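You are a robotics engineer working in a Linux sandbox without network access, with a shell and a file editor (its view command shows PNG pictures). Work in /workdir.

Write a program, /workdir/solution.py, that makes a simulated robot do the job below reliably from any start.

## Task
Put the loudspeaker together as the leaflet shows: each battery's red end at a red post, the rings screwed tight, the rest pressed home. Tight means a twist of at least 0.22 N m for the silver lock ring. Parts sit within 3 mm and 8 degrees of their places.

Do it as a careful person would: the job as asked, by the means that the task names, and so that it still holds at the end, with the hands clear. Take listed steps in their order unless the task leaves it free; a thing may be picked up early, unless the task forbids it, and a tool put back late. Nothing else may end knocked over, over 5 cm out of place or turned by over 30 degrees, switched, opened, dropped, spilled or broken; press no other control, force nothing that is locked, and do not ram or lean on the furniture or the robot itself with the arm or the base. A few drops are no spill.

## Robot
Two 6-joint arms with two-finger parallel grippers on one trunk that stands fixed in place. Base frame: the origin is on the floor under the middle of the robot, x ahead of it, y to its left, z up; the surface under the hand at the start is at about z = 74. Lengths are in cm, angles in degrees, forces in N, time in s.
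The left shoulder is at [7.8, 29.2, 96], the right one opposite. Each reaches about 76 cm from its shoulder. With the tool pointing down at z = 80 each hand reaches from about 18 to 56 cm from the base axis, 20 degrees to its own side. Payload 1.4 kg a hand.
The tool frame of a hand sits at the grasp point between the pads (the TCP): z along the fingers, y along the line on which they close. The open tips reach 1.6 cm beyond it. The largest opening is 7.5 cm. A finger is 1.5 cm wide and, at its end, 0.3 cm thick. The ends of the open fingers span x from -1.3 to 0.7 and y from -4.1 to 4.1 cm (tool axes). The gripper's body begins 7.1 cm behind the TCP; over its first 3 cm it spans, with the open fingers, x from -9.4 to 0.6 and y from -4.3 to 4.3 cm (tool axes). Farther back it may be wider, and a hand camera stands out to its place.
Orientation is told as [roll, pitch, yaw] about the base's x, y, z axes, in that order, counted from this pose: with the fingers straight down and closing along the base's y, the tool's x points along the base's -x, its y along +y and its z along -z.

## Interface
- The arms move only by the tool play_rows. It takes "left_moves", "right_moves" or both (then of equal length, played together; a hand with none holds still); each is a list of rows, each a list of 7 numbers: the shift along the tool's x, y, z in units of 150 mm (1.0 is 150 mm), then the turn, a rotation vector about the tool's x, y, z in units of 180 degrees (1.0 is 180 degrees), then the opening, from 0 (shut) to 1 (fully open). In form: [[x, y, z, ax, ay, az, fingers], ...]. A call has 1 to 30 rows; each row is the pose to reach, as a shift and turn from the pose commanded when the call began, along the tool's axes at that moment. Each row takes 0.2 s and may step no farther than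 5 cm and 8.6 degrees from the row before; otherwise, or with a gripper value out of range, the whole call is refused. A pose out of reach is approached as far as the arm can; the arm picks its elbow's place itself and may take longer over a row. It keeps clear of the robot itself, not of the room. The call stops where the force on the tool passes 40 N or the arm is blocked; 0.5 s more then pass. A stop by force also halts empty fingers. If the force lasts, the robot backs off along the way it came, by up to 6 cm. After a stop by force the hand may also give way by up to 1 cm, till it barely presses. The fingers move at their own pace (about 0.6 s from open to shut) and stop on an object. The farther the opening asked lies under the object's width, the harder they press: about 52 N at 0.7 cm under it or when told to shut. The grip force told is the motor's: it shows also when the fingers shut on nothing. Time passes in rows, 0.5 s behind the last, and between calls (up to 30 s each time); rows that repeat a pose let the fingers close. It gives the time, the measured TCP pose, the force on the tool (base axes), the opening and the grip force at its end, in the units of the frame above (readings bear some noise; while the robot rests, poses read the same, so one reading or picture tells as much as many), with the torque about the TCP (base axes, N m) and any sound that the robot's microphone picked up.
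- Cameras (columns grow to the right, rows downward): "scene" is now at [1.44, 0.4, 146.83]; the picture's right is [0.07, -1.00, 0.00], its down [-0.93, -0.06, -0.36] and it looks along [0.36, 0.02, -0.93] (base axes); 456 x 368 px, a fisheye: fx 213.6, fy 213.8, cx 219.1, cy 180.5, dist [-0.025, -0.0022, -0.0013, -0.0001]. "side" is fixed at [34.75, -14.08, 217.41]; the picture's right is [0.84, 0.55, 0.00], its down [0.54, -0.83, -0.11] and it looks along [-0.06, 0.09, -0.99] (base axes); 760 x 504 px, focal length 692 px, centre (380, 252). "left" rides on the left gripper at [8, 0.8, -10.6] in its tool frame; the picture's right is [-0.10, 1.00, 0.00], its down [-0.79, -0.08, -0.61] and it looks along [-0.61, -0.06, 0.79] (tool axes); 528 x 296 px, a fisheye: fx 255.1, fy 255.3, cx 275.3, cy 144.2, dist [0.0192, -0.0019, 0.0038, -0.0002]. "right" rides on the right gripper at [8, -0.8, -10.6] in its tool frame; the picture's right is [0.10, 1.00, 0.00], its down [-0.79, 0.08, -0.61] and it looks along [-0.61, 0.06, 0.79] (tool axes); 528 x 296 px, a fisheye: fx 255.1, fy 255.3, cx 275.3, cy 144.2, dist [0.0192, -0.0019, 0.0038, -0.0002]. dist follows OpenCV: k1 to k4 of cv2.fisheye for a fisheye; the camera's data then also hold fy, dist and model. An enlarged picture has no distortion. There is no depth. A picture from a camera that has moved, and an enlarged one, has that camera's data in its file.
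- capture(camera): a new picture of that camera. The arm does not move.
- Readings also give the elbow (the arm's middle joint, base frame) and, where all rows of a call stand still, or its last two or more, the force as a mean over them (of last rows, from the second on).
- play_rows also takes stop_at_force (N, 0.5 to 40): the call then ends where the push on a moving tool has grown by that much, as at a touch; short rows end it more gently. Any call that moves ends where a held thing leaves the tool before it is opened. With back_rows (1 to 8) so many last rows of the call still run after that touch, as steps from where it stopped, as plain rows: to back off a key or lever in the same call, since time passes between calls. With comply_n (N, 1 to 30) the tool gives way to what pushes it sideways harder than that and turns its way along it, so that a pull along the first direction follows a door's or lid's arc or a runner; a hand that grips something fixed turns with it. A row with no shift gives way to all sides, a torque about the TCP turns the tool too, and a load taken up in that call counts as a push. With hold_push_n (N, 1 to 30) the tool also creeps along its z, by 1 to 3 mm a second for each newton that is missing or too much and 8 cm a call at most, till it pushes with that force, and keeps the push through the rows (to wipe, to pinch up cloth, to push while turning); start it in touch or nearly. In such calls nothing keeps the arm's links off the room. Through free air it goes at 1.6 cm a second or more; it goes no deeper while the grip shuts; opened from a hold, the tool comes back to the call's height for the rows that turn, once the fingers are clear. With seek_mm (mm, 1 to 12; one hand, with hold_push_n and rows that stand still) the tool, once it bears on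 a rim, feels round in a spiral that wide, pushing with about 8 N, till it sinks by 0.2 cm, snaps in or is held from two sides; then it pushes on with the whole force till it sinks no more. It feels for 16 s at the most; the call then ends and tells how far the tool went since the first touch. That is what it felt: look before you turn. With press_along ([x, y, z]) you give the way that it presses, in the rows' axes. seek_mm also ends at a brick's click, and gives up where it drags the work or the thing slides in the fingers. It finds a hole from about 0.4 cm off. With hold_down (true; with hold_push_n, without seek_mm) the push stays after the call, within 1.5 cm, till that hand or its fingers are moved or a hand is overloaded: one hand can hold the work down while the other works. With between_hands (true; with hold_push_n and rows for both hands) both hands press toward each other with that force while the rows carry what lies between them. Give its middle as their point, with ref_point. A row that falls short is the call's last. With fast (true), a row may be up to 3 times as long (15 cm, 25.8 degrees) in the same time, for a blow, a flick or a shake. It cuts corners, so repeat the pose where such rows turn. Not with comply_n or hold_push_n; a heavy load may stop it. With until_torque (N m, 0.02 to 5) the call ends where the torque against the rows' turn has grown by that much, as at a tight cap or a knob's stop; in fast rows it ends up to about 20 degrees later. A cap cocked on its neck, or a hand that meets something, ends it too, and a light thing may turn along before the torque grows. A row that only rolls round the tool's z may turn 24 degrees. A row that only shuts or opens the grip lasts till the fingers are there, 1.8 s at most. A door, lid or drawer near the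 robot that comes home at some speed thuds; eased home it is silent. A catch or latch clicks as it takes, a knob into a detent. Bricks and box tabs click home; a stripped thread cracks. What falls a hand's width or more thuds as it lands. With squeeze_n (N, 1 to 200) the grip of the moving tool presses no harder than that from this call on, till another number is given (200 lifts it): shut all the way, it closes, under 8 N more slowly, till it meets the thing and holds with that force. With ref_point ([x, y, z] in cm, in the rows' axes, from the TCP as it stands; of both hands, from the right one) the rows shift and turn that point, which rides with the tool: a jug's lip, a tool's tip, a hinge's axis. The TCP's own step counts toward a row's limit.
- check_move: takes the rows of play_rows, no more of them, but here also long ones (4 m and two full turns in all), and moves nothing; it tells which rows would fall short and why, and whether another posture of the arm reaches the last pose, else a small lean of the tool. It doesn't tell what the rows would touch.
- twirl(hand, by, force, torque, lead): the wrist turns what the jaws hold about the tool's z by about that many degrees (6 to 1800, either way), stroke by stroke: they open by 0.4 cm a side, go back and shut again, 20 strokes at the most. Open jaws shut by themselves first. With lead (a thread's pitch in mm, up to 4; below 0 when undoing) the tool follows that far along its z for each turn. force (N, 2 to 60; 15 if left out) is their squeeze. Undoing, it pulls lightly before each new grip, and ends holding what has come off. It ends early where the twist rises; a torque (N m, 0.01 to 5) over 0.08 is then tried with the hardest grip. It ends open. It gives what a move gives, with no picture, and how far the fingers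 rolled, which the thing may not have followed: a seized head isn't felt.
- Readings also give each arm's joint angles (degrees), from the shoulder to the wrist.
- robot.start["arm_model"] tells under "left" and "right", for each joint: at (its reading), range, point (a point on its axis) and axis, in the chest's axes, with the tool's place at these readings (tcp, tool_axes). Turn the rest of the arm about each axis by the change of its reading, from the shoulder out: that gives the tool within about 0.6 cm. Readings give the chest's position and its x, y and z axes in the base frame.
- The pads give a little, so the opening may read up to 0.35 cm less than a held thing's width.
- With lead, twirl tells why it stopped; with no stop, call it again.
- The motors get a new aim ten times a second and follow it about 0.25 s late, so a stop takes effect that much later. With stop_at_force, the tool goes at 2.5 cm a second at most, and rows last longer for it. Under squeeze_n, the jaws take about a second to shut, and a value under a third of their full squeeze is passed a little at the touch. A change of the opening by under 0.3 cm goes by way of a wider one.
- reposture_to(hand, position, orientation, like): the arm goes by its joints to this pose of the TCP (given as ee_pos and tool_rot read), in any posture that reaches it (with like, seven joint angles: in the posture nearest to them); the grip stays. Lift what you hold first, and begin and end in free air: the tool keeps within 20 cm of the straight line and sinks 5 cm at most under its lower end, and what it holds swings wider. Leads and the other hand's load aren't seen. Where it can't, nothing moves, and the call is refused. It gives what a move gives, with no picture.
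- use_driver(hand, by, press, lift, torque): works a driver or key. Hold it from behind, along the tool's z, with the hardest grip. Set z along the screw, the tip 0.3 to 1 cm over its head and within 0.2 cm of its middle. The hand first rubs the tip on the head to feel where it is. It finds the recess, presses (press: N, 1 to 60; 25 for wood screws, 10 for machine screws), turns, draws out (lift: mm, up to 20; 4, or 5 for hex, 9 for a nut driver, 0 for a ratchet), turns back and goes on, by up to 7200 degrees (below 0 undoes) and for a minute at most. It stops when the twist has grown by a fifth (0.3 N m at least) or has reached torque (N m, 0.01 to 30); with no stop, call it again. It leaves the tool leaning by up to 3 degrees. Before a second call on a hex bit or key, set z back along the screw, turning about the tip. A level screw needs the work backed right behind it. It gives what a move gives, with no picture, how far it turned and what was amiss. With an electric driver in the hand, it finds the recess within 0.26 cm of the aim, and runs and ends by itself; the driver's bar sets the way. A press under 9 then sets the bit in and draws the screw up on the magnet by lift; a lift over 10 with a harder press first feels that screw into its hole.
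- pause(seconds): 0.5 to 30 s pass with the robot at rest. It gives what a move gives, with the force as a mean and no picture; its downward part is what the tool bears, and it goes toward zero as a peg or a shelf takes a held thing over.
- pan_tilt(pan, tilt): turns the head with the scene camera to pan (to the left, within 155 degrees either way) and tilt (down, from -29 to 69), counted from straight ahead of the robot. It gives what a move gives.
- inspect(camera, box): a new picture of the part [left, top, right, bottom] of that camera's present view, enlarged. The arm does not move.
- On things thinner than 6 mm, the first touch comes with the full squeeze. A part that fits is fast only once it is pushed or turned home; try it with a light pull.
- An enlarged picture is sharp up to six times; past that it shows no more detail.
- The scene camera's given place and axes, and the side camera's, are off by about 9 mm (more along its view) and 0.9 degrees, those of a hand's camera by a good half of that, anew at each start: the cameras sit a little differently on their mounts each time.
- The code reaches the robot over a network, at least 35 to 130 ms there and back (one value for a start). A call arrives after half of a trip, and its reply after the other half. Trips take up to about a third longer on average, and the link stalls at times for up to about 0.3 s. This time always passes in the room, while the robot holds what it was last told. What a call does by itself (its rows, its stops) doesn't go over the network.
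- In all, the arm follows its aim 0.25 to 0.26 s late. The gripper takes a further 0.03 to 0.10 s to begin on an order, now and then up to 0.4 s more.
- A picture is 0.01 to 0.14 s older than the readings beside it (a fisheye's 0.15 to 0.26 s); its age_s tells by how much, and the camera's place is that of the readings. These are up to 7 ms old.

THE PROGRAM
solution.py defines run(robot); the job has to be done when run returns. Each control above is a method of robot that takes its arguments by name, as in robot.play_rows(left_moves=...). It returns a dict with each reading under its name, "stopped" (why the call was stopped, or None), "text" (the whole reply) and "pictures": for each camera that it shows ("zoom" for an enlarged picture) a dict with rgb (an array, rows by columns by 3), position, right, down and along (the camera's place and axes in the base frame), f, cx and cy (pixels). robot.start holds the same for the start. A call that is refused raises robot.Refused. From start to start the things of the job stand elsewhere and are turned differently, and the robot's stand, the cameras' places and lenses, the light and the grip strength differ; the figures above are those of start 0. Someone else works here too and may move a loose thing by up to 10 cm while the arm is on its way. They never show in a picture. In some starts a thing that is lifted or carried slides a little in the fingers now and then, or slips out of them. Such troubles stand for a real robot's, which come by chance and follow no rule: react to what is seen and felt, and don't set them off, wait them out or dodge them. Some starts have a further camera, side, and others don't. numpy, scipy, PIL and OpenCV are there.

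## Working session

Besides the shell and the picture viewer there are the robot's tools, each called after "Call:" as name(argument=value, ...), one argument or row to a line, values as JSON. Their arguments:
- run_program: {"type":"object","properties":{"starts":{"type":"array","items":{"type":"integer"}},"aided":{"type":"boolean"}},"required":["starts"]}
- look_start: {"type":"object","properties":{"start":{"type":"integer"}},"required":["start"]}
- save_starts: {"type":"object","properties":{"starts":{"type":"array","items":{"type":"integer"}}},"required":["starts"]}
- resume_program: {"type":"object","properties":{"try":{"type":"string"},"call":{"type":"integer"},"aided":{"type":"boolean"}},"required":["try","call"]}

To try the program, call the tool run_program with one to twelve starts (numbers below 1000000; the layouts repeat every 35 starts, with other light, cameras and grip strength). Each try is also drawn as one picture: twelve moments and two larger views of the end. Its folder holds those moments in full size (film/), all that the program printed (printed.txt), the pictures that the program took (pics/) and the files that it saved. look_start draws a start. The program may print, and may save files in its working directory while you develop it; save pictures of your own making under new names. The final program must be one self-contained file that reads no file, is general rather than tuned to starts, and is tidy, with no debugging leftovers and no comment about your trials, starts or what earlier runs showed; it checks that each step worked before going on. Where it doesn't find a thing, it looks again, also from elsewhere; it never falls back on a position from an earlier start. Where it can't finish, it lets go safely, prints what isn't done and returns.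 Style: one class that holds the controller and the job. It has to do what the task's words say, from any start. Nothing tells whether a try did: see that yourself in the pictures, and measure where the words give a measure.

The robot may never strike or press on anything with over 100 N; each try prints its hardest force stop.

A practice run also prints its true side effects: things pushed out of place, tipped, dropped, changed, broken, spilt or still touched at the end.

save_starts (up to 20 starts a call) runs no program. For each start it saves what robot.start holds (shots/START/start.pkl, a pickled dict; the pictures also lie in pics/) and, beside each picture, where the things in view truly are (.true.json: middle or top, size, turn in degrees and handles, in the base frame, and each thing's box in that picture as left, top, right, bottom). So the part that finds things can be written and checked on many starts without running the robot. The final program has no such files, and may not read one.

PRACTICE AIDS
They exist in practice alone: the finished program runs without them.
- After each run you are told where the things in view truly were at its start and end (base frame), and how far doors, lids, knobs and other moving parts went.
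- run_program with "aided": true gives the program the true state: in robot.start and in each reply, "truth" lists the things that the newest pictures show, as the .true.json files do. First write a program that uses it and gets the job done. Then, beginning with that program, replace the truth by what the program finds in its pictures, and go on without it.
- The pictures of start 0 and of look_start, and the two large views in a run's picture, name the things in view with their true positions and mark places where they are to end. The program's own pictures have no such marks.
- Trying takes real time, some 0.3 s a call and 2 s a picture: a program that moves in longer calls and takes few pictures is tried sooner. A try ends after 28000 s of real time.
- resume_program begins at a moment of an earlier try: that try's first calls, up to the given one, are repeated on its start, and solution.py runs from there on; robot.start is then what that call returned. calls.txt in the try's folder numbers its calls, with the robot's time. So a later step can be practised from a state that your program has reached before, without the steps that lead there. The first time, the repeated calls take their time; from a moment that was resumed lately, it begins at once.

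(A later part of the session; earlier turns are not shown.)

```bash
cd /workdir && cat src/50_controller.py
```

```text
# ---------------------------------------------------------------- the controller and the job

ROW_UNITS = np.repeat([15, np.pi], 3)


class Setback(Exception):
    """A step did not work out; the job looks again and tries anew."""


class Stopped(Setback):
    """The robot ended a move before its end."""


def read_pose(reply, hand):
    pose = shift(reply[hand + '_ee_pos'])
    pose[:3, :3] = Rotation.from_euler('xyz', reply[hand + '_tool_rot'], degrees=True).as_matrix()
    return pose @ TOOL_DOWN


def new_arm(hand, start):
    pose, lens = read_pose(start, hand), start['pictures'][hand]
    return Record(name=hand, lens=lens, mount=inverse(pose) @ view_of(lens).pose, gains=np.ones(3, np.float32),
                  command=pose, unchecked=np.inf, joints=read_joints(start, hand), told=start[hand + '_joint angles'],
                  way=np.ones(6, int), extra_lead=np.zeros((2, 6)),
                  errors=np.zeros(len(ERROR_SPREAD)), doubt=np.diag(ERROR_SPREAD ** 2),
                  opening=7.5, width=7.5, held=None, parked=False, mishaps=[])


def lead_of(arm, joints, way):
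    """How far the command has to be ahead of joints that move in these directions."""
    return way * friction(joints) + arm.extra_lead[(way + 1) // 2, range(6)]


def learn_lead(arm, goal, moved):
    """Corrects the leads of the joints that moved by what they fell short of a goal."""
    arm.extra_lead[(arm.way + 1) // 2, range(6)] += moved * LEARNING * (goal - arm.joints).clip(-0.6, 0.6)
    arm.extra_lead = arm.extra_lead.clip(-1, 1)


def idle_aim(arm):
    """The command under which no joint strains against its friction."""
    return arm.joints + arm.extra_lead.mean(0)


def new_thing(kind, pose, spread=None):
    """A thing on the bench: loose with the covariance of its pose, or else seated.  `grip` is its pose in a hand."""
    return Record(kind=kind, pose=pose, spread=spread, seated=spread is None, grip=None, width=0.0)


class Assembler:
    def __init__(self, robot):
        self.robot = robot
        self.arms = [new_arm(hand, robot.start) for hand in SIDES]
        self.ground = np.full(MAP_SIZE, MAT, np.float32)
        self.maps = relief(self.ground, [])
        self.head = self.case = None
        self.things, self.steps, self.doubted, self.twists = [], [], [], []
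        self.handled, self.fastened, self.clock = set(), False, 0.0

    # ------------------------------------------------------------ moving

    def note(self, reply):
        """Takes in the readings of a reply.  A snap tells that the part at hand is fast, a pop that it is loose again."""
        for arm in self.arms:
            joints = read_joints(reply, arm.name)
            travel, arm.joints = np.abs(joints - arm.joints).sum(), joints
            keep = np.ones(len(ERROR_SPREAD))
            keep[REMAINDER] = np.exp(-(travel / 50) ** 2 - 0.02 * min(travel, 1))
            arm.errors *= keep
            arm.doubt = arm.doubt * np.outer(keep, keep) + np.diag((1 - keep ** 2) * ERROR_SPREAD ** 2)
            arm.width, arm.told = reply[arm.name + '_width'], reply[arm.name + '_joint angles']
            if reply['stopped']:
                arm.command, arm.unchecked = read_pose(reply, arm.name), np.inf
        heard, self.clock = str(reply.get('heard') or ''), reply['t']
        if 'snap' in heard or 'pop' in heard:
            self.fastened = heard.rfind('snap') > heard.rfind('pop')
        return reply

    def send(self, arm, commands, openings=None, **options):
        """Plays commanded poses, dividing long steps.  Tells whether they all ran."""
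        steps, last = [], arm.command
        for pose, opening in zip(commands, openings or [arm.opening] * len(commands)):
            distance, degrees = apart(last, pose)
            count = int(max(distance / 4.8, degrees / 8.2)) + 1
            steps += [(between(last, pose, (k + 1) / count), opening) for k in range(count)]
            last = pose
        while steps:
            rows = []
            while steps and len(rows) < 30:
                row = untwist(inverse(arm.command) @ steps[0][0]) / ROW_UNITS
                if rows and (length(row[3:]) > 0.9 or length(row[3:] - rows[-1][3:6]) > 8.5 / 180):
                    break
                last, arm.opening = steps.pop(0)
                rows.append([*row.tolist(), min(max(float(arm.opening) / 7.5, 0.0), 1.0)])
            try:
                reply = self.robot.play_rows(**{arm.name + '_moves': rows}, **options)
            except self.robot.Refused:
                return False
            arm.command, arm.unchecked = last, arm.unchecked + 1
            self.note(reply)
            if reply['stopped'] or 'out of reach' in reply['text']:
                arm.command, arm.unchecked = read_pose(reply, arm.name), np.inf
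                return False
        return True

    def aim(self, arm, aims, openings=None, **options):
        """Commands joint angles, one set a row."""
        if not self.send(arm, forward(arm.name, np.clip(aims, *JOINT_STOPS)), openings, **options):
            raise Stopped('the arm was stopped')

    def drive(self, arm, path, rest=2, free=True, openings=None):
        """Takes the joints through readings, leading each by its friction, which it learns in free air."""
        aim, at, run = idle_aim(arm), arm.joints, np.zeros(6)
        aims = []
        for goal in path:
            moving = np.abs(goal - at) > 0.03
            way = np.where(moving, np.sign(goal - at), arm.way).astype(int)
            run = run * (way == arm.way) + moving * np.abs(goal - at)
            arm.way, at = way, np.where(moving, goal, at)
            aim = np.where(moving, at + lead_of(arm, at, way), aim)
            aims.append(aim)
        arm.parked = False
        self.aim(arm, aims + aims[-1:] * rest, openings and openings + openings[-1:] * rest)
        if free:
            learn_lead(arm, at, run > 0.8 * RUN_UP)

    def follow(self, arm, path, rest=2, free=True, openings=None):
        """Takes the true tool through poses."""
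        self.drive(arm, [read_joints_for(arm, pose) for pose in path], rest, free, openings)

    def line(self, arm, goal, speed):
        """Poses from the tool's present one straight to `goal`, at so many cm a second."""
        start = true_tool(arm)
        distance, degrees = apart(start, goal)
        count = int(max(distance, degrees / 4) / (0.2 * speed)) + 1
        return [between(start, goal, (k + 1) / count) for k in range(count)]

    def stroke(self, arm, step):
        """Turns some joints by small angles.  They back off first, since a joint at rest sticks."""
        moving, goal = step != 0, arm.joints + step
        effects = joint_effects(arm, true_tool(arm)[:3, 3])
        arm.way = np.where(moving & (np.abs(effects[2]) > 0.03), -np.sign(effects[2]), arm.way).astype(int)
        aim = np.where(moving, goal + lead_of(arm, goal, arm.way), idle_aim(arm))
        back = aim - moving * arm.way * (1.3 * (2 * friction(goal) + RUN_UP) + (step * arm.way).clip(0) / 2)
        self.aim(arm, [back, aim, aim])
        learn_lead(arm, goal, moving)

    def settle(self, arm, goal, across, upward, degrees=1.5, point=(0, 0, 1.5), tries=6):
        """Brings a point of the tool to rest at its place in `goal`, within the given tolerances.

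        Sideways the aim is the arc on which the shoulder alone would lower the point.
        """
        if apart(true_tool(arm), goal)[0] > 0.9 or apart(true_tool(arm), goal)[1] > 3.5:
            self.follow(arm, self.line(arm, goal, 3.0))
        for attempt in range(tries + 1):
            tool = true_tool(arm)
            effects = joint_effects(arm, apply(tool, point))
            scale = np.diag(1 / np.r_[across, across, upward, np.radians(np.broadcast_to(degrees, 3))])
            scale[:2, 2] = -effects[:2, 1] / effects[2, 1] / across
            miss, effects = scale @ motion_between(point, tool, goal), scale @ effects
            worst = max(length(miss[:2]), abs(miss[2]), length(miss[3:]))
            if worst < 1 + attempt / 10 or attempt == tries:
                return attempt
            self.stroke(arm, fewest_joints(effects, miss))

    def lower(self, arm, depth):
        """Lets the tool down by the shoulder alone, so that the other joints keep their aim."""
        step = -np.eye(6)[1] * depth / joint_effects(arm, true_tool(arm)[:3, 3])[2, 1]
        self.drive(arm, [arm.joints + step * share for share in (0.4, 0.7, 1)], rest=1, free=False)

    def bear(self, arm, goal, point, force, depth=0.0, sways=((0, 0, 0),) * 3):
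        """Pushes a point of the tool down its line in `goal`: by `depth`, and by winding up the soft joints.

        Each sway is a row with a sideways force and a torque about the vertical added.  A hard push is
        partly unwound at its end, lest the arm count as blocked.
        Gives the height of the point over its place in `goal`.
        """
        height = (apply(true_tool(arm), point) - apply(goal, point))[2]
        pose = shift(0, 0, height - depth) @ goal
        step, effects = read_joints_for(arm, pose) - arm.joints, joint_effects(arm, apply(pose, point))
        back, forth = (lead_of(arm, arm.joints, np.full(6, way)) for way in (-1, 1))
        pushes = np.array([step + wind_up(effects, (x, y, -force), torque) for x, y, torque in sways])
        pushes += (forth - back) / 2 * np.tanh(2 * pushes / friction(arm.joints))
        share = min(1.0, MOST_WOUND / (np.degrees(length(effects[3:] @ pushes[-1])) + 1e-6))
        if share < 1:
            pushes = np.vstack([pushes, np.outer((1, 1, share, share), pushes[-1])])
        aims = idle_aim(arm) + pushes
        self.aim(arm, [(solve_joints(arm.name, arm.command) + aims[0]) / 2, *aims[1:]])
        return (apply(true_tool(arm), point) - apply(goal, point))[2] + GIVE * force * share

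    def ease(self, arm, force=0.0):
        """Takes the push off the tool where it stands, all but `force`."""
        aim = idle_aim(arm) + wind_up(joint_effects(arm, true_tool(arm)[:3, 3]), -force * Z)
        command = forward(arm.name, aim.clip(*JOINT_STOPS))
        self.send(arm, [between(arm.command, command, share) for share in (0.35, 0.7, 1, 1)])

    def raised(self, arm, pose, lift):
        """A pose so much higher, drawn in toward the shoulder as far as the arm needs for that."""
        inward = unit((pose[:3, 3] - [6, 30 * SIDES[arm.name], 0]) * [-1, -1, 0])
        for pull in np.arange(0, 15, 0.5):
            higher = shift(lift * Z + pull * inward) @ pose
            if true_joints_for(arm, higher)[2] - max(arm.errors[2], 0) > JOINT_LOW[2] + 4:
                break
        return higher

    def travel(self, arm, goal, opening=None):
        """Takes the hand, and what it holds, over everything in the way to a pose.

        The jaws go to a new opening only once the hand has risen clear.
        """
        self.renew_command(arm)
        start, end = true_joints(arm), true_joints_for(arm, goal)
        shares = np.linspace(0, 1, int(np.abs(end - start).max() / 4.5) + 2)
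        poses = shift(arm.errors[BASE]) @ forward(arm.name, start + np.outer(shares, end - start))
        points = np.vstack(hand_points(arm, 0.0, round(max(arm.width, opening or 0), 0)))
        if arm.held:
            points = np.vstack([points, apply(arm.held.grip, shape_of(arm.held.kind).specks)])
        needed = poses[:, 2, 3] - gaps(self.maps[-1], poses, points)
        needed = ndimage.maximum_filter1d(needed, 3)
        needed = np.minimum(np.maximum.accumulate(needed), np.maximum.accumulate(needed[::-1])[::-1])
        path = [self.raised(arm, pose, max(0, height - pose[2, 3])) for pose, height in zip(poses, needed)]
        rise = self.line(arm, path[0], 10) + path[:1] if needed[0] > poses[0, 2, 3] + 0.3 else []
        count = int(apart(path[-1], goal)[0] / 1.5) + 1
        sink = [between(path[-1], goal, k / count) for k in range(count + 1)]
        arm.extra_lead *= np.exp(-np.abs(end - start).sum() / 150)
        onward = path[1:] + sink
        openings = [arm.opening] * len(rise) + [arm.opening if opening is None else opening] * len(onward)
        self.follow(arm, rise + onward, openings=openings)

    def renew_command(self, arm):
        """Sets the commanded pose outright after a stop or many calls, since rows only add to it."""
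        if arm.unchecked > 12:
            angles = Rotation.from_matrix((arm.command @ TOOL_DOWN)[:3, :3]).as_euler('xyz', degrees=True)
            try:
                reply = self.robot.reposture_to(hand=arm.name, position=arm.command[:3, 3].tolist(),
                                                orientation=angles.tolist(), like=list(arm.told))
            except self.robot.Refused:
                return
            arm.unchecked = 0
            self.note(reply)

    def set_jaws(self, arm, *openings, **options):
        for _ in range(3):
            if self.send(arm, [arm.command] * (len(openings) + 1), [*openings, openings[-1]], **options):
                return

    def park(self, arm):
        if not arm.parked:
            side = SIDES[arm.name]
            self.travel(arm, shift(23, 42 * side, 97) @ tool_attitude(30 * side, 0))
            arm.parked = True

    def engage(self, arm):
        """Clears the table of the other arm."""
        for other in self.arms:
            if other is not arm:
                self.park(other)

    def withdraw(self, arm, distance):
        """Takes the hand straight away from what it touched."""
        tool = true_tool(arm)
        goal = self.raised(arm, shift(distance * way_out(tool)) @ tool, 0)
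        self.follow(arm, self.line(arm, goal, 4.0), rest=1)

    def remap(self, without=None):
        """Makes the height maps anew.  Round a thing that is left out, the ground counts as no lower than its foot."""
        ground = self.ground.copy()
        if without and without.grip is None and not without.seated:
            row, column = map(int, cells_of(middle_of(without)))
            near = ground[max(row - 40, 0):row + 40, max(column - 40, 0):column + 40]
            np.maximum(near, min(apply(without.pose, shape_of(without.kind).points)[:, 2].min(), MAT), near)
        self.maps = relief(ground, [t for t in self.things if t is not without and t.grip is None])

    # ------------------------------------------------------------ looking with the hands

    def hand_view(self, arm, point, radius, subject=None):
        """An enlarged picture round a point, in the tool's frame.

        The gripper and the platform are masked, and so is whatever stands before the thing that is its subject.
        """
        local = apply(inverse(true_tool(arm) @ arm.mount), point)
        box = zoom_box(arm.lens, local, np.arctan(radius / length(local)), 88)
        view = seen_from(view_of(self.robot.inspect(camera=arm.name, box=box)['pictures']['zoom']), arm.mount)
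        view.image *= arm.gains
        screens = [thing for thing in self.things if subject and thing is not subject and thing.grip is None]
        depth = length(local) - (0.8 * shape_of(subject.kind).radius if subject else 0)
        view.usable -= covered(seen_from(view, true_tool(arm) @ arm.mount), screens, depth)
        mask_convex(view, gripper_pieces(arm.width), 3)
        return view

    def calibrate_mount(self, arm, opening):
        """Finds where the camera sits on the hand from the outline of the fingers."""
        self.set_jaws(arm, opening)
        view = self.hand_view(arm, true_tool(arm)[:3, 3], 4.8)
        view.usable[:] = 1
        edges = finger_edges(arm.width)
        guesses = [shift(unit(arm.mount[:3, 3]) * d) for d in np.arange(-2, 2.1, 0.5)]
        fits = [fit_pose(view, lambda eye: edges, guess, covariance(0.6, 0.5), 0.2, prior=np.eye(4))
                for guess in search_pose(view, lambda eye: edges, guesses, (0, 0, 0), 4, 1.5, 0.05)[:3]]
        fit = max(fits, key=lambda fit: fit.merit)
        if fit.support > 0.75:
            arm.mount = inverse(fit.pose) @ arm.mount
        return fit.support > 0.75

    def hand_spread(self, arm, point):
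        effects = error_effects(arm, point)
        return effects @ arm.doubt @ effects.T + covariance(0.03, 0.1)

    def absorb(self, arm, fit, expected, pivot, spread):
        """Shares what a fit differs from the expected pose between the arm's errors and the thing's pose."""
        point = apply(expected, pivot)
        effects, total = error_effects(arm, point), self.hand_spread(arm, point) + spread
        relative = inverse(true_tool(arm)) @ fit.pose
        gain = arm.doubt @ effects.T
        arm.errors = arm.errors - gain @ np.linalg.solve(total, motion_between(pivot, expected, fit.pose))
        arm.doubt = arm.doubt - gain @ fit.information @ np.linalg.inv(np.eye(6) + total @ fit.information) @ gain.T
        if not spread.any():
            arm.errors[REMAINDER] += motion_between((0, 0, 0), true_tool(arm), expected @ inverse(relative))
        return true_tool(arm) @ relative

    def fix_on_kit(self, arm, view, point):
        """Corrects the hand's pose by where the picture shows the case and what is seated in it."""
        view = seen_from(view, view.pose)
        if arm.held:
            mask_convex(view, [apply(arm.held.grip, shape_of(arm.held.kind).specks)], 4)
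        view.pose = true_tool(arm) @ arm.mount
        eye, into = view.pose[:3, 3], inverse(self.case.pose)
        bodies, screens = ([(shape_of(t.kind), into @ t.pose) for t in self.things
                            if t.grip is None and t.seated == seated] for seated in (True, False))
        edges_at, pivot = edge_source(bodies, screens), apply(into, point)
        spread = self.hand_spread(arm, point)
        doubt = np.sqrt(np.trace(spread[:3, :3]))
        fit = fit_pose(view, edges_at, self.case.pose, spread, min(0.1 + doubt, 0.4), pivot)
        if fit.support < 0.78 or doubt > 0.5:
            guesses = [shift(point + unit(eye - point) * d) @ turn(eye - point, a) @ shift(-point) @ self.case.pose
                       for a in np.array([0, -1, 1, -2, 2]) * min(2 * doubt, 3) for d in np.array([0, -1, 1]) * min(doubt, 1.2)]
            starts = search_pose(view, edges_at, guesses, pivot, 13, min(1 + 2 * doubt, 5), 0.15)[:3]
            fit = max(fit, best_fit(view, edges_at, [fit.pose, *starts], spread, 0.3, pivot, self.case.pose),
                      key=lambda fit: fit.merit)
        if fit.support < 0.58:
            return False
        self.absorb(arm, fit, self.case.pose, pivot, np.zeros((6, 6)))
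        return True

    def locate_hand(self, arm, view, point):
        if not self.fix_on_kit(arm, view, point):
            raise Setback('the case is not recognised')

    def calibrate(self, arm):
        """Learns an arm's errors from a few looks at the case."""
        if not any(self.calibrate_mount(arm, opening) for opening in (4.0, 2.5, 5.5)):
            print(f'The {arm.name} fingers are not recognised; trusting the place given for the camera.')
        middle, side = self.case.pose[:3, 3], SIDES[arm.name]
        for ahead, aside, yaw, tilt in (-6, 3, 10, 35), (-9, 12, -30, 15), (-7, 8, -70, 30):
            self.travel(arm, self.raised(arm, shift(middle + [ahead, aside * side, 12]) @ tool_attitude(yaw * side, tilt), 0))
            view = self.hand_view(arm, middle, 13)
            if self.fix_on_kit(arm, view, middle):
                arm.gains = arm.gains * balance(seen_from(view, true_tool(arm) @ arm.mount), self.case.pose) ** 0.7
        self.park(arm)

    def fit_in_hand(self, arm, view, search):
        thing, shape = arm.held, shape_of(arm.held.kind)
        edges_at = part_edges(thing.kind, true_tool(arm) @ thing.grip, self.seated(), AIR)
        pivot, spread = apply(inverse(thing.grip), Z), covariance((0.15, 0.08, 0.15), (2, 4, 3))
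        fit = fit_pose(view, edges_at, thing.grip, spread, 0.15, pivot)
        if search and fit.support < 0.75:
            guesses = [thing.grip] + [shift(Z) @ turn(axis, degrees) @ shift(-Z) @ thing.grip
                                      for axis, steps in ((Y, (8, 16, 26, 38)), (Z, (8, 16, 26)), (X, (10, 20)))
                                      for step in steps for degrees in (-step, step)]
            starts = search_pose(view, edges_at, guesses, pivot, min(shape.radius, 7), 1.0, 0.06)[:3]
            fit = best_fit(view, edges_at, [fit.pose, *starts], spread * 4, 0.15, pivot, thing.grip, 0.75)
        return fit

    def fix_in_hand(self, arm):
        """Measures how the held part sits in the fingers."""
        thing, shape = arm.held, shape_of(arm.held.kind)
        if arm.width < thing.width - 0.6:
            raise Setback(f'the {thing.kind} is not in the hand')
        view = self.hand_view(arm, apply(true_tool(arm) @ thing.grip, shape.middle), shape.radius + 0.6, thing)
        fit = self.fit_in_hand(arm, view, True)
        if hardly_seen(thing.kind, fit):
            return
        if fit.support < 0.42:
            raise Setback(f'the {thing.kind} does not sit in the fingers as it should')
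        thing.grip = fit.pose

    def fix_on_thing(self, arm, thing, anew=False):
        """Measures where a loose part lies before the hand; `anew` also tries the other ways it might lie."""
        kind, shape, point = thing.kind, shape_of(thing.kind), middle_of(thing)
        doubt = min(np.sqrt(np.trace((self.hand_spread(arm, point) + thing.spread)[:3, :3])), 1.2)
        view = self.hand_view(arm, point, shape.radius + 1 + 2 * doubt, thing)
        view.pose = true_tool(arm) @ arm.mount
        others, sight, heights = self.seated(), unit(point - view.pose[:3, 3]), self.resting_heights()

        def refined(starts, prior, spread):
            total = self.hand_spread(arm, point) + spread
            fit = best_fit(view, part_edges(kind, starts[0], others), starts, total, 0.2, shape.middle, prior, 0.75)
            fit.merit, fit.prior, fit.spread = fit.merit - oddness(kind, fit.pose), prior, spread
            return judged(view, kind, fit)

        def rival(fit, poses, count, margin, spread=None):
            """The fit, or a clearly better one from other attitudes."""
            for pose in likely_poses(view, kind, poses, 1 + 2 * doubt, others, count):
                prior = grounded(kind, shift(point - apply(pose, shape.middle)) @ pose, heights)
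                other = refined([pose], prior, lying_spread(kind, prior, heights, 0.6) if spread is None else spread)
                fit = other if other.merit > fit.merit + margin else fit
            return fit

        def turned(fit):
            return refined([turned_over(kind, fit.pose)], turned_over(kind, fit.prior), fit.spread + covariance(0.1, 3))

        starts = [thing.pose]
        if anew or doubt > 0.3:
            poses = [shift(sight * doubt * step) @ thing.pose for step in (0, -0.6, 0.6, -1.3, 1.3)]
            starts += likely_poses(view, kind, poses, 1 + 2 * doubt, others, 1)
        fit = refined(starts, thing.pose, thing.spread)
        if fit.merit < (0.85 if anew else 0.45):
            centre = apply(fit.pose, shape.middle) if fit.merit > 0.4 else point
            fit = rival(fit, [shift(centre) @ pose for pose in resting_poses(kind)], 3, 0.03 if anew else 0.1)
            uneven = may_lean(kind, fit.prior, heights)
            if fit.merit < (0.85 if uneven else 0.45):
                poses = leanings(kind, fit.pose, min(18, 60 / shape.radius))
                fit = rival(fit, poses, 2, 0.03 if uneven else 0.12, covariance(0.6, 12))
        if kind == 'bumper':
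            fit = turned(fit) if bumper_reversed(view, fit.pose) else fit
        elif anew and len(PARTS[kind].rests) > 2:
            other = turned(fit)
            if evidence(view, kind, other.pose, others) > evidence(view, kind, fit.pose, others) + 0.2 + 0.02 * fit.length:
                fit = other
        if hardly_seen(kind, fit):
            if anew:
                raise Setback(f'the {kind} is hidden from the hand')
            return
        if (fit.merit if anew else fit.support) < 0.42:
            self.doubted.append((kind, point))
            raise Setback(f'the {kind} is not where it was')
        thing.pose = self.absorb(arm, fit, fit.prior, shape.middle, fit.spread)
        thing.spread = np.linalg.inv(np.linalg.inv(fit.spread) + fit.information) + covariance((0.05, 0.05, 0.03), 0.5)
```

```bash
cd /workdir && cat src/60_handling.py
```

```text
    # ------------------------------------------------------------ choosing grasps

    def stances(self, arm, kind, pose, grasps, spare, lifts=(0,), every=1, fine=False):
        """For each grasp of a part at a pose: the least cost, and the spun and lifted pose that has it."""
        spins = PARTS[kind].spins[::every if len(PARTS[kind].spins) > 2 else 1]
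        poses = np.array([shift(0, 0, lift) @ pose @ spin for lift in lifts for spin in spins])
        costs = np.full((len(grasps.tools), len(poses)), np.inf)
        downward = grasps.tools[:, :3, 2] @ poses[:, 2, :3].T < -0.5
        level = np.abs(grasps.tools[:, :3, 1] @ poses[:, 2, :3].T) < 0.6
        for width in np.unique(grasps.widths):
            rows, columns = np.nonzero(downward & level & (grasps.widths == width)[:, None])
            if len(rows):
                costs[rows, columns] = stance_cost(arm, self.maps, poses[columns] @ grasps.tools[rows], width, spare, fine)
        costs += np.repeat(np.array(lifts) * 2 + (np.array(lifts) > 0), len(spins))
        return costs.min(1), poses[costs.argmin(1)]

    def seat_ways(self, arm, kind, seat, grasps):
        """For each grasp: what it costs to put the part in its seat, and the pose at which it is let go."""
        lifts = np.unique(np.linspace(0, PARTS[kind].let_go, 4))
        costs, poses = self.stances(arm, kind, seat, grasps, 0.4, lifts, fine=True)
        crosswise = ((poses @ grasps.tools)[:, :3, 1] @ self.case.pose[:3, 0]) ** 2
        costs = 1.5 * costs + crosswise * shape_of(kind).radius / 2 + end_on_cost(arm, kind, grasps)
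        return Record(grasps=grasps, costs=costs, poses=poses, final=np.ones(len(costs), bool))

    def stopovers(self, thing):
        """Poses in which a part can be laid down on free, flat spots of the bench, or else where it lay."""
        kind, shape = thing.kind, shape_of(thing.kind)
        top, bottom = widened(self.maps[0], min(shape.radius, 4) + 2), -widened(-self.ground, min(shape.radius, 4) + 0.5)
        spots = PLAN_GRID[::4, ::4].reshape(-1, 3)
        spots = spots[((top - bottom)[cells_of(spots)] < 0.2) & (apply(inverse(self.case.pose), spots)[:, 0] > TABLE_EDGE + 7)]
        spots = np.unique([spots[np.linalg.norm(spots[:, :2] - aim, axis=1).argmin()] for aim in HANDY_SPOTS], axis=0)
        poses = []
        for pose in resting_poses(kind, 30):
            foot = apply(pose, shape.points)[:, 2].min()
            if foot > -2.85:
                poses += [shift(x, y, self.ground[cells_of(np.array([x, y]))] - foot) @ pose for x, y, _ in spots]
        footprints = [cells_of(apply(pose, shape.specks)) for pose in poses]
        return np.array([pose for pose, cells in zip(poses, footprints)
                         if self.maps[4][cells].max() - self.ground[cells].min() < MARGINS[4] + 0.2] or [thing.pose])

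    def stopover_ways(self, arm, thing, stopovers, grasps):
        """For each stopover and grasp: the cost of picking up, and the cost and pose of putting down.

        A part may be put down tilted about the jaws' axis, and then drops onto its base or its side:
        by a little, or by more if it is flat or lay on its head.
        """
        flat = thing.kind in FLAT_KINDS
        angles = np.array((0, -13, 13, -26, 26, -39, 39)[:7 if thing.pose[2, 2] < -0.6 else 5 if flat else 3])
        swings = np.array([shift(FINGERTIP) @ turn(Y, degrees) @ shift(-FINGERTIP) for degrees in angles])
        rises = flat * 0.75 * shape_of(thing.kind).high[0] * np.abs(np.sin(np.radians(angles)))
        found = [[self.stances(arm, thing.kind, pose, Record(tools=grasps.tools @ swung, widths=grasps.widths), 0.8, [rise], 2)
                  for pose in stopovers] for swung, rise in zip(swings, rises)]
        costs, poses = (np.array([[item[k] for item in row] for row in found]) for k in (0, 1))
        poses = poses @ (grasps.tools @ swings[:, None] @ np.linalg.inv(grasps.tools))[:, None]
        uprightness, at_rest = poses[..., 2, 2], stopovers[:, None, 2, 2]
        topples = np.where(at_rest > 0.9, flat & (uprightness > 0.85), (uprightness < at_rest - 0.2) & (uprightness > -0.44))
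        steep, odd = np.abs(angles)[:, None, None], np.array([[oddness(thing.kind, pose)] for pose in stopovers])
        putting = np.where((steep < 20) | topples, costs + 3 * np.sqrt(steep / 13) + 60 * odd, np.inf)
        best = putting.argmin(0)
        return costs[0], putting.min(0), np.take_along_axis(poses, best[None, ..., None, None], 0)[0]

    def add_detours(self, thing, ways):
        """Lowers the costs in each arm's ways to a seat by laying the part down and gripping it anew."""
        grasps, stopovers = grasps_of(thing.kind), self.stopovers(thing)
        stopovers = stopovers[stopovers[:, 2, 2] > -0.9]
        tables = [self.stopover_ways(arm, thing, stopovers, grasps) for arm in self.arms]
        for _ in range(3):
            onward = np.min([(picking + grasps.costs + way.costs).min(1) for (picking, _, _), way in zip(tables, ways)], 0)
            for (_, putting, poses), way in zip(tables, ways):
                costs = putting + onward[:, None] + DETOUR
                better = np.flatnonzero(costs.min(0) < way.costs)
                way.costs[better], way.final[better] = costs.min(0)[better], False
                way.poses[better] = poses[costs.argmin(0)[better], better]

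    def grasp_plan(self, arm, thing, way):
        """The cheapest grasp with which an arm can pick a part up and take it on its way."""
        grasps, able = way.grasps, np.flatnonzero(np.isfinite(way.costs))
        if not len(able):
            return Record(cost=np.inf)
        picking, picks = self.stances(arm, thing.kind, thing.pose, Record(tools=grasps.tools[able], widths=grasps.widths[able]), 1.2)
        total = picking + (grasps.costs + way.costs)[able]
        best = able[total.argmin()]
        return Record(cost=total.min(), arm=arm, thing=thing, way=way, grasp=grasps.tools[best], width=grasps.widths[best],
                      spin=inverse(thing.pose) @ picks[total.argmin()], place=way.poses[best], final=way.final[best])

    def best_plan(self, thing, ways):
        return min((self.grasp_plan(arm, thing, way) for arm, way in zip(self.arms, ways)), key=lambda plan: plan.cost)

    def fetch_plan(self, thing):
        """The easiest way to get hold of a part at all, in order to lay it down nearer."""
        self.remap(without=thing)
        stopovers, square, rough = self.stopovers(thing), [], []
        stopovers = stopovers[[oddness(thing.kind, pose) == 0 for pose in stopovers]]
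        for arm in self.arms:
            grasps = grasps_of(thing.kind)
            righting = self.stopover_ways(arm, thing, stopovers, grasps)[1].min(0, initial=14)
            square.append(open_way(grasps, righting / 2))
            grasps = rough_grasps(arm, thing)
            rough.append(open_way(grasps, np.full(len(grasps.tools), 7.0)))
        return min(self.best_plan(thing, square), self.best_plan(thing, rough), key=lambda plan: plan.cost)

    def neighbours(self, thing):
        """The loose parts that lie close enough to a part to be in the fingers' way, the nearest first."""
        def gap(other):
            return length(middle_of(other) - middle_of(thing)) - shape_of(other.kind).radius - shape_of(thing.kind).radius
        return sorted((other for other in self.things if not other.seated and other is not thing and gap(other) < 2.5), key=gap)

    def choose(self, kind, seat):
        """The best plan for bringing a loose part of a kind to a seat, or else for clearing the way to one.

        A part that lies on the case goes first.
        """
        grasps, plans = grasps_of(kind), []
        if not self.loose(kind):
            raise Setback(f'no {kind} is in sight')
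        others = [other for name, other in self.steps if name == kind and other is not seat and not self.done(kind, other)]
        on_case = [thing for thing in self.loose(kind) if np.all(np.abs(self.from_case(thing)[:2]) < [3, 12.5])]
        for thing in on_case or self.loose(kind):
            self.remap(without=thing)
            ways = [self.seat_ways(arm, kind, seat, grasps) for arm in self.arms]
            plan = self.best_plan(thing, ways)
            elsewhere = [self.best_plan(thing, [self.seat_ways(arm, kind, other, grasps) for arm in self.arms]).cost
                         for other in others]
            plan.thing, plan.ways, plan.regret = thing, ways, min(plan.cost, 35) - min([*elsewhere, 35])
            plans.append(plan)
        for plan in sorted(plans, key=lambda plan: plan.regret):
            if plan.cost > 2 * DETOUR:
                fetch = self.fetch_plan(plan.thing)
                if not np.isfinite(fetch.cost):
                    continue
                if not fetch.way.grasps.rough and plan.cost > fetch.cost + DETOUR + 4:
                    self.add_detours(plan.thing, plan.ways)
                    plan = self.best_plan(plan.thing, plan.ways)
                return plan if plan.cost < fetch.cost + 6 * DETOUR else fetch
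            return plan
        for neighbour in [other for plan in plans for other in self.neighbours(plan.thing)]:
            fetch = self.fetch_plan(neighbour)
            if np.isfinite(fetch.cost):
                return fetch
        self.doubted += [(kind, middle_of(thing)) for thing in self.loose(kind)]
        raise Setback(f'the {kind} cannot be gripped as it lies')

    def shut_off_later(self, thing):
        """Tells whether a part will be much harder to reach once the steps before its own are done."""
        last = max(index for index, (kind, _) in enumerate(self.steps) if kind == thing.kind)
        built = [new_thing(kind, seat) for kind, seat in self.steps[:last]]
        gone = {kind for kind, _ in self.steps[:last]} - {thing.kind}
        others, costs = [other for other in self.things if other is not thing], []
        for things in others, built + [other for other in others if other.kind not in gone]:
            self.maps = relief(self.ground, things)
            costs.append(min(self.stances(arm, thing.kind, thing.pose, grasps_of(thing.kind), 1.2)[0].min() for arm in self.arms))
        self.remap()
        return costs[1] >= costs[0] + 3.5

    def present_grasp(self, arm):
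        return Record(tools=inverse(arm.held.grip)[None], widths=np.array([arm.held.width]))

    # ------------------------------------------------------------ picking up and putting down

    def pinch(self, arm, width, rough):
        """Shuts the jaws on a part, gently first so that it can settle between them.  Tells whether they hold it."""
        for squeeze, openings in (8, (width + 0.4, width + 0.4, width, 0.0, 0.0)), (200, (0.0, 0.0)):
            self.set_jaws(arm, *openings, squeeze_n=squeeze)
            if not max(width - 0.6 - 2.5 * rough, 0.15) < arm.width < width + 0.3 + 0.3 * rough:
                self.set_jaws(arm, min(width + 1.2, 7.5))
                return False
        return True

    def pick(self, plan):
        """Picks a part up.  Gives the plan as it was revised at close sight, or None if the part needs another."""
        arm, thing = plan.arm, plan.thing
        self.remap()
        self.engage(arm)
        self.travel(arm, self.raised(arm, thing.pose @ plan.spin @ plan.grasp, 5.0), min(plan.width + 2.0, 7.5))
        self.fix_on_thing(arm, thing, anew=True)
        self.remap(without=thing)
        expected, plan = plan.cost, self.grasp_plan(arm, thing, plan.way)
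        if plan.cost > expected + DETOUR:
            return None
        self.remap()
        planned = thing.pose @ plan.spin @ plan.grasp
        self.travel(arm, self.raised(arm, shift(2.4 * way_out(planned)) @ planned, 0), min(plan.width + 1.2, 7.5))
        self.fix_on_thing(arm, thing)
        tool, rough = thing.pose @ plan.spin @ plan.grasp, plan.way.grasps.rough
        if apart(tool, planned)[1] > 15:
            return None
        self.settle(arm, self.raised(arm, shift(2.0 * way_out(tool)) @ tool, 0), 0.28, 0.6, 4.0, tries=2)
        self.settle(arm, tool, 0.12, 0.09, 2.0)
        grip = inverse(true_tool(arm)) @ thing.pose @ plan.spin
        self.handled.add(thing.kind)
        if not self.pinch(arm, plan.width, rough):
            raise Setback(f'the grip on the {thing.kind} missed')
        arm.held, thing.width, self.fastened = thing, arm.width + 0.15 if rough else plan.width, False
        thing.grip = squared(thing.kind, grip) if rough else shift(0, -(grip @ plan.grasp)[1, 3], 0) @ grip
        self.remap()
        self.withdraw(arm, 2.5)
        self.fix_in_hand(arm)
        return plan

    def release(self, arm):
        thing = arm.held
        thing.pose, thing.grip, thing.spread = true_tool(arm) @ thing.grip, None, covariance(0.25, 5)
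        arm.held = None
        self.set_jaws(arm, min(thing.width + 0.5, 7.5))
        self.withdraw(arm, 2.5)

    def put_down(self, arm, pose):
        """Sets the held part down on the bench and sees how it has come to rest."""
        thing = arm.held
        pose = grounded(thing.kind, pose, self.ground)
        tool, points = pose @ inverse(thing.grip), apply(pose, shape_of(thing.kind).points)
        foot = apply(inverse(tool), points[points[:, 2] < points[:, 2].min() + 0.1].mean(0))
        self.travel(arm, self.raised(arm, tool, 1.5))
        self.settle(arm, shift(0, 0, 1.2) @ tool, 0.3, 0.4, 2.5, foot)
        self.sink(arm, tool, foot, 2.0)
        self.ease(arm)
        self.release(arm)
        thing.pose = grounded(thing.kind, shift(middle_of(thing)) @ nearest_rest(thing.kind, pose), self.ground)
        thing.spread = covariance((0.5, 0.5, 0.05), (2, 2, 8))
        self.withdraw(arm, 2.0)
        self.fix_on_thing(arm, thing, anew=True)

    def lay_down(self, arm):
        """Puts the held part on a handy spot, the right way up if the arm can."""
        thing, shape = arm.held, shape_of(arm.held.kind)
        self.remap()
        stopovers = self.stopovers(thing)
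        _, costs, poses = self.stopover_ways(arm, thing, stopovers, self.present_grasp(arm))
        costs = costs[:, 0] + 100 * np.array([oddness(thing.kind, pose) for pose in stopovers])
        if np.isfinite(costs.min()):
            return self.put_down(arm, poses[costs.argmin(), 0])
        # No rest suits the grip: the part goes down as it hangs from a hand in an easy posture.
        spots = np.unique(np.array([apply(pose, shape.middle) for pose in stopovers]).round(1), axis=0)
        tools = np.vstack([shift(spot + Z) @ ATTITUDES[::7] @ shift(-apply(thing.grip, shape.middle)) for spot in spots])
        self.put_down(arm, tools[stance_cost(arm, self.maps, tools, thing.width, 0.8).argmin()] @ thing.grip)

    # ------------------------------------------------------------ putting in

    def sink(self, arm, goal, point, limit, floor=-np.inf, rim=np.inf, snug=np.inf):
        """Lets the tool down its line in `goal`, pushing harder, up to a limit, whenever it stalls.

        It ends at a snap, at the height `floor`, or early at a stall over the height `rim`.  Stalled
        over `snug`, it wiggles.  Gives the height reached.
        """
        height, force = (apply(true_tool(arm), point) - apply(goal, point))[2], 0.0
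        with suppress(Stopped):
            for _ in range(24):
                if self.fastened or force > limit or height < floor + 0.08:
                    break
                before, height = height, self.bear(arm, goal, point, force, min(0.4, max(height - floor, 0.1)))
                if before - height < 0.1 and not self.fastened:
                    if force >= 2 and height > snug:
                        before, height = height, self.bear(arm, goal, point, force - 1, 0.1, wiggles(1 + force / 3))
                    if force >= 2 and height > rim:
                        break
                    if before - height < 0.15:
                        force += 2 + force // 4
        return height

    def observe(self, arm, seat):
        """Measures the kit and checks the grip in one picture."""
        thing, shape = arm.held, shape_of(arm.held.kind)
        target = apply(seat, shape.middle)
        view = self.hand_view(arm, (target + apply(true_tool(arm) @ thing.grip, shape.middle)) / 2, 12.0)
        fit = self.fit_in_hand(arm, view, False)
        slide, degrees = apart(thing.grip @ shift(shape.middle), fit.pose @ shift(shape.middle))
        if fit.support < 0.5 or slide > 0.12 or degrees * shape.radius > 8:
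            self.fix_in_hand(arm)
        self.locate_hand(arm, view, target)

    def insert(self, arm, seat, place):
        """Sets the held part in its seat, or as far in as the fingers can follow it."""
        thing, spec, shape = arm.held, PARTS[arm.held.kind], shape_of(arm.held.kind)
        way = self.seat_ways(arm, thing.kind, seat, self.present_grasp(arm))
        place = way.poses[0] if np.isfinite(way.costs[0]) else place
        lift = max((apply(place, shape.middle) - apply(seat, shape.middle))[2].round(2), 0)
        seat, aside = shift(0, 0, -lift) @ place, np.zeros(3)
        target = apply(seat, shape.middle) * [1, 1, 0] + apply(seat, shape.points)[:, 2].min() * Z
        foot = apply(inverse(seat), target)

        def tool_at(height):
            return shift(aside + height * Z) @ seat @ inverse(thing.grip)

        def offset():
            return apply(true_tool(arm) @ thing.grip, foot) - target

        def lined_up():
            """Settles where the shoulder alone will lower the part to its hole, and checks that by sight."""
            degrees = min(2.0, 9 / shape.radius), min(2.0, 9 / shape.radius), spec.twist
            for _ in range(3):
                goal = swung_up(arm, tool_at(spec.mouth), 0.8 + spec.entry - spec.mouth)
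                self.settle(arm, goal, 0.04, 0.4, degrees, apply(thing.grip, foot))
                before = offset()
                self.observe(arm, seat)
                if length((offset() - before) * [1, 1, 0.3]) < 0.07:
                    break
            goal = swung_up(arm, tool_at(spec.mouth), offset()[2] - aside[2] - spec.mouth)
            return length(motion_between(apply(thing.grip, foot), goal, true_tool(arm))[:2]) < 0.3

        self.travel(arm, self.raised(arm, tool_at(spec.entry), 1.4))
        self.observe(arm, seat)
        for ahead, across in NUDGES:
            sight = unit(target - (true_tool(arm) @ arm.mount)[:3, 3])
            aside += ahead * unit(sight * [1, 1, 0]) + across * unit(np.cross(Z, sight))
            if not (lined_up() or lined_up()):
                raise Setback(f'the {thing.kind} cannot be lined up')
            self.lower(arm, offset()[2] - aside[2] - spec.mouth + min(0.45, spec.mouth - lift))
            height = self.sink(arm, tool_at(0), apply(thing.grip, foot), spec.push, lift or -np.inf,
                               max(spec.mouth - 0.25, 0.5), spec.snug)
            self.ease(arm, 1.5 * self.fastened)
            if self.fastened:
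                return
            self.observe(arm, seat)
            if min(offset()[2], height + 0.15) < max(spec.snug, lift + 0.15) and length(offset()[:2]) < 0.45:
                return
            # The height at which the part stalled is known, so it tells the pictures' error along their sight.
            error = min(offset()[2] - spec.entry, offset()[2] - spec.mouth, key=abs)
            aside = sight * sight[2] / (sight[2] ** 2 + 0.45) * error * (abs(error) < 0.3)
            self.follow(arm, self.line(arm, shift(0, 0, spec.entry + 1.2 - offset()[2]) @ true_tool(arm), 3.0))
            self.renew_command(arm)
        raise Setback(f'the {thing.kind} does not go in')

    def measure_seated(self, arm, thing, seat):
        """Looks at a part that should be in its seat.  Gives how far it is aside, too high and tilted."""
        kind, shape, point = thing.kind, shape_of(thing.kind), middle_of(thing)
        view = self.hand_view(arm, point, 12.0)
        self.locate_hand(arm, view, point)
        view = self.hand_view(arm, point, shape.radius + 1.0) if shape.radius < 5 else view
        view.pose = true_tool(arm) @ arm.mount
        edges_at = part_edges(kind, seat, self.seated())
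        starts = [thing.pose] + [shift(0, 0, height) @ seat for height in (0, 0.35, 0.7)]
        fit = best_fit(view, edges_at, starts, covariance((0.1, 0.1, 0.3), 3), 0.15, shape.middle, seat, 0.7)
        if fit.support < 0.6:
            starts = [fit.pose, *leanings(kind, shift(0, 0, 0.4) @ seat, min(12, 40 / shape.radius))]
            fit = best_fit(view, edges_at, starts, covariance((0.2, 0.2, 0.4), 8), 0.15, shape.middle, seat, 0.7)
        if fit.support > 0.45:
            thing.pose = fit.pose
        elif not self.fastened and fit.length > 3 * shape.radius:
            self.forget(thing)
            raise Setback(f'the {kind} is not in its place')
        return deviation(kind, thing.pose, seat)

    # ------------------------------------------------------------ pressing home

    def press_plan(self, arm, pose, spot):
        """The easiest pose in which the fingertips of an arm rest on a spot of a part."""
        tools = ATTITUDES.copy()
        if spot.closing is not None:
            tools = tools[np.abs(tools[:, :3, 1] @ pose[:3, :3] @ spot.closing) > 0.96]
        tools[:, :3, 3] = apply(pose, spot.point) - tools[:, :3, :3] @ FINGERTIP
        costs = stance_cost(arm, self.maps, tools, spot.opening, 0, fine=True)
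        costs += np.abs(tools[:, 2, 1]) * 10 * min(spot.opening, 1)
        return Record(cost=costs.min() + 2 * arm.parked, arm=arm, tool=tools[costs.argmin()])

    def hover(self, thing, seat, spot):
        """Brings the handier arm's fingertips over a spot of a part in its seat.  Gives the plan for pressing there."""
        self.remap(without=thing)
        plan = min((self.press_plan(arm, seat, spot) for arm in self.arms), key=lambda plan: plan.cost)
        self.remap()
        if not np.isfinite(plan.cost):
            raise Setback(f'the {thing.kind} cannot be reached in its place')
        plan.proud = max(deviation(thing.kind, thing.pose, seat)[1], 0)
        self.engage(plan.arm)
        self.travel(plan.arm, self.raised(plan.arm, plan.tool, plan.proud + 1.5), spot.opening)
        return plan

    def press_home(self, thing, seat, spot, hard):
        """Pushes a part down with the fingertips till it snaps in; if `hard`, with wiggles.  Gives the arm that did it."""
        plan, point = self.hover(thing, seat, spot), apply(seat, spot.point)
        arm = plan.arm
        self.locate_hand(arm, self.hand_view(arm, point, 12), point)
        self.settle(arm, swung_up(arm, shift(0, 0, plan.proud) @ plan.tool, 0.7), 0.08, 0.35, 3, FINGERTIP)
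        self.lower(arm, 1.1)
        self.sink(arm, plan.tool, FINGERTIP, 20 if hard else 14, -0.7, snug=-np.inf if hard else np.inf)
        self.ease(arm)
        self.withdraw(arm, 2.5)
        return arm

    # ------------------------------------------------------------ screwing

    def screw_plan(self, arm, seat):
        """The run of tool poses, clockwise round a ring, with which an arm turns it farthest."""
        grasps, best = grasps_of('ring'), Record(cost=np.inf)
        poses = shift(seat[:3, 3]) @ np.array([turn(Z, degrees) for degrees in range(176, -180, -SCREW_STEP)])
        for grasp, cost in zip(grasps.tools, grasps.costs):
            if grasp[2, 2] < -0.55 and grasp[2, 0] < 0.05 and apply(grasp, FINGERTIP)[2] > 0.3:
                costs = stance_cost(arm, self.maps, poses @ grasp, 5.6, 1.6)
                for count in range(4, 19):
                    runs = np.convolve(np.minimum(costs, 1e6), np.ones(count) / count, 'valid') + cost + 30 / count
                    if runs.min() + arm.parked < min(best.cost, 1e3):
                        tools = shift(0, 0, 0.2) @ poses[runs.argmin():][:count] @ grasp
                        best = Record(cost=runs.min() + arm.parked, arm=arm, tools=tools)
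        return best

    def grip_ring(self, arm, tool, squeeze):
        self.settle(arm, tool, 0.3, 0.25, 3, tries=1)
        self.set_jaws(arm, 0.0, 0.0, 0.0, 0.0, squeeze_n=squeeze)
        if not 5.0 < arm.width < 5.9:
            raise Setback('the grip on the ring missed')

    def turn_ring(self, arm, tools):
        """Takes the gripping hand through poses.  Gives the twist (N m) that the wrist bears at the end."""
        self.follow(arm, tools, rest=2, free=False)
        lag = solve_joints(arm.name, arm.command) - arm.joints - lead_of(arm, arm.joints, arm.way)
        return lag[5] * STIFFNESS[5] / tools[-1][2, 2]

    def leave_ring(self, arm):
        self.ease(arm)
        self.set_jaws(arm, 7.2, 7.2)

    def run_down(self, arm, tools):
        """A long stroke with a light grip, which slips before the thread is in danger.  Gives its twist."""
        twist_at_end = TIGHT
        self.grip_ring(arm, tools[0], 13)
        with suppress(Stopped):
            twist_at_end = self.turn_ring(arm, shift(0, 0, -0.15) @ tools[1:])
        self.leave_ring(arm)
        self.follow(arm, tools[::-1], rest=1)
        return twist_at_end

    def tighten(self, arm, tool, centre, wanted):
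        """A short stroke in small steps with a hard grip.  Tells whether the wanted twist was reached."""
        self.grip_ring(arm, tool, 45)
        start, degrees, borne = true_tool(arm), 0.0, 0.0
        while borne < wanted and degrees < 3 * SCREW_STEP:
            degrees += np.clip((wanted - borne) / 0.06, 1.5, 4)
            borne = self.turn_ring(arm, [motion_about(centre, np.radians([0, 0, 0, 0, 0, -degrees])) @ start])
        self.leave_ring(arm)
        return borne >= wanted

    def screw_tight(self, ring, seat):
        """Runs a ring down its thread and tightens it.  Gives the arm that did it."""
        self.remap(without=ring)
        plan = min((self.screw_plan(arm, seat) for arm in self.arms), key=lambda plan: plan.cost)
        self.remap()
        if not np.isfinite(plan.cost):
            raise Setback('the ring cannot be turned')
        arm, centre, stroke = plan.arm, seat[:3, 3], SCREW_STEP * (len(plan.tools) - 1)
        self.engage(arm)
        for tool in plan.tools[-1], plan.tools[0]:
            self.travel(arm, self.raised(arm, tool, 2.2), 7.2)
            self.locate_hand(arm, self.hand_view(arm, centre, 12), centre)
        for _ in range(3 + 2 * THREAD // stroke):
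            self.twists.append(self.run_down(arm, plan.tools))
            free, turned = np.clip(np.median(self.twists[:4]), 0.08, 0.2), stroke * len(self.twists)
            if turned > THREAD + 40 or (turned > THREAD / 2 and self.twists[-1] > free + 0.15):
                if self.tighten(arm, plan.tools[0], centre, free + TIGHT):
                    self.fastened = True
                    self.withdraw(arm, 2.5)
                    return arm
        raise Setback('the ring does not get tight')
```

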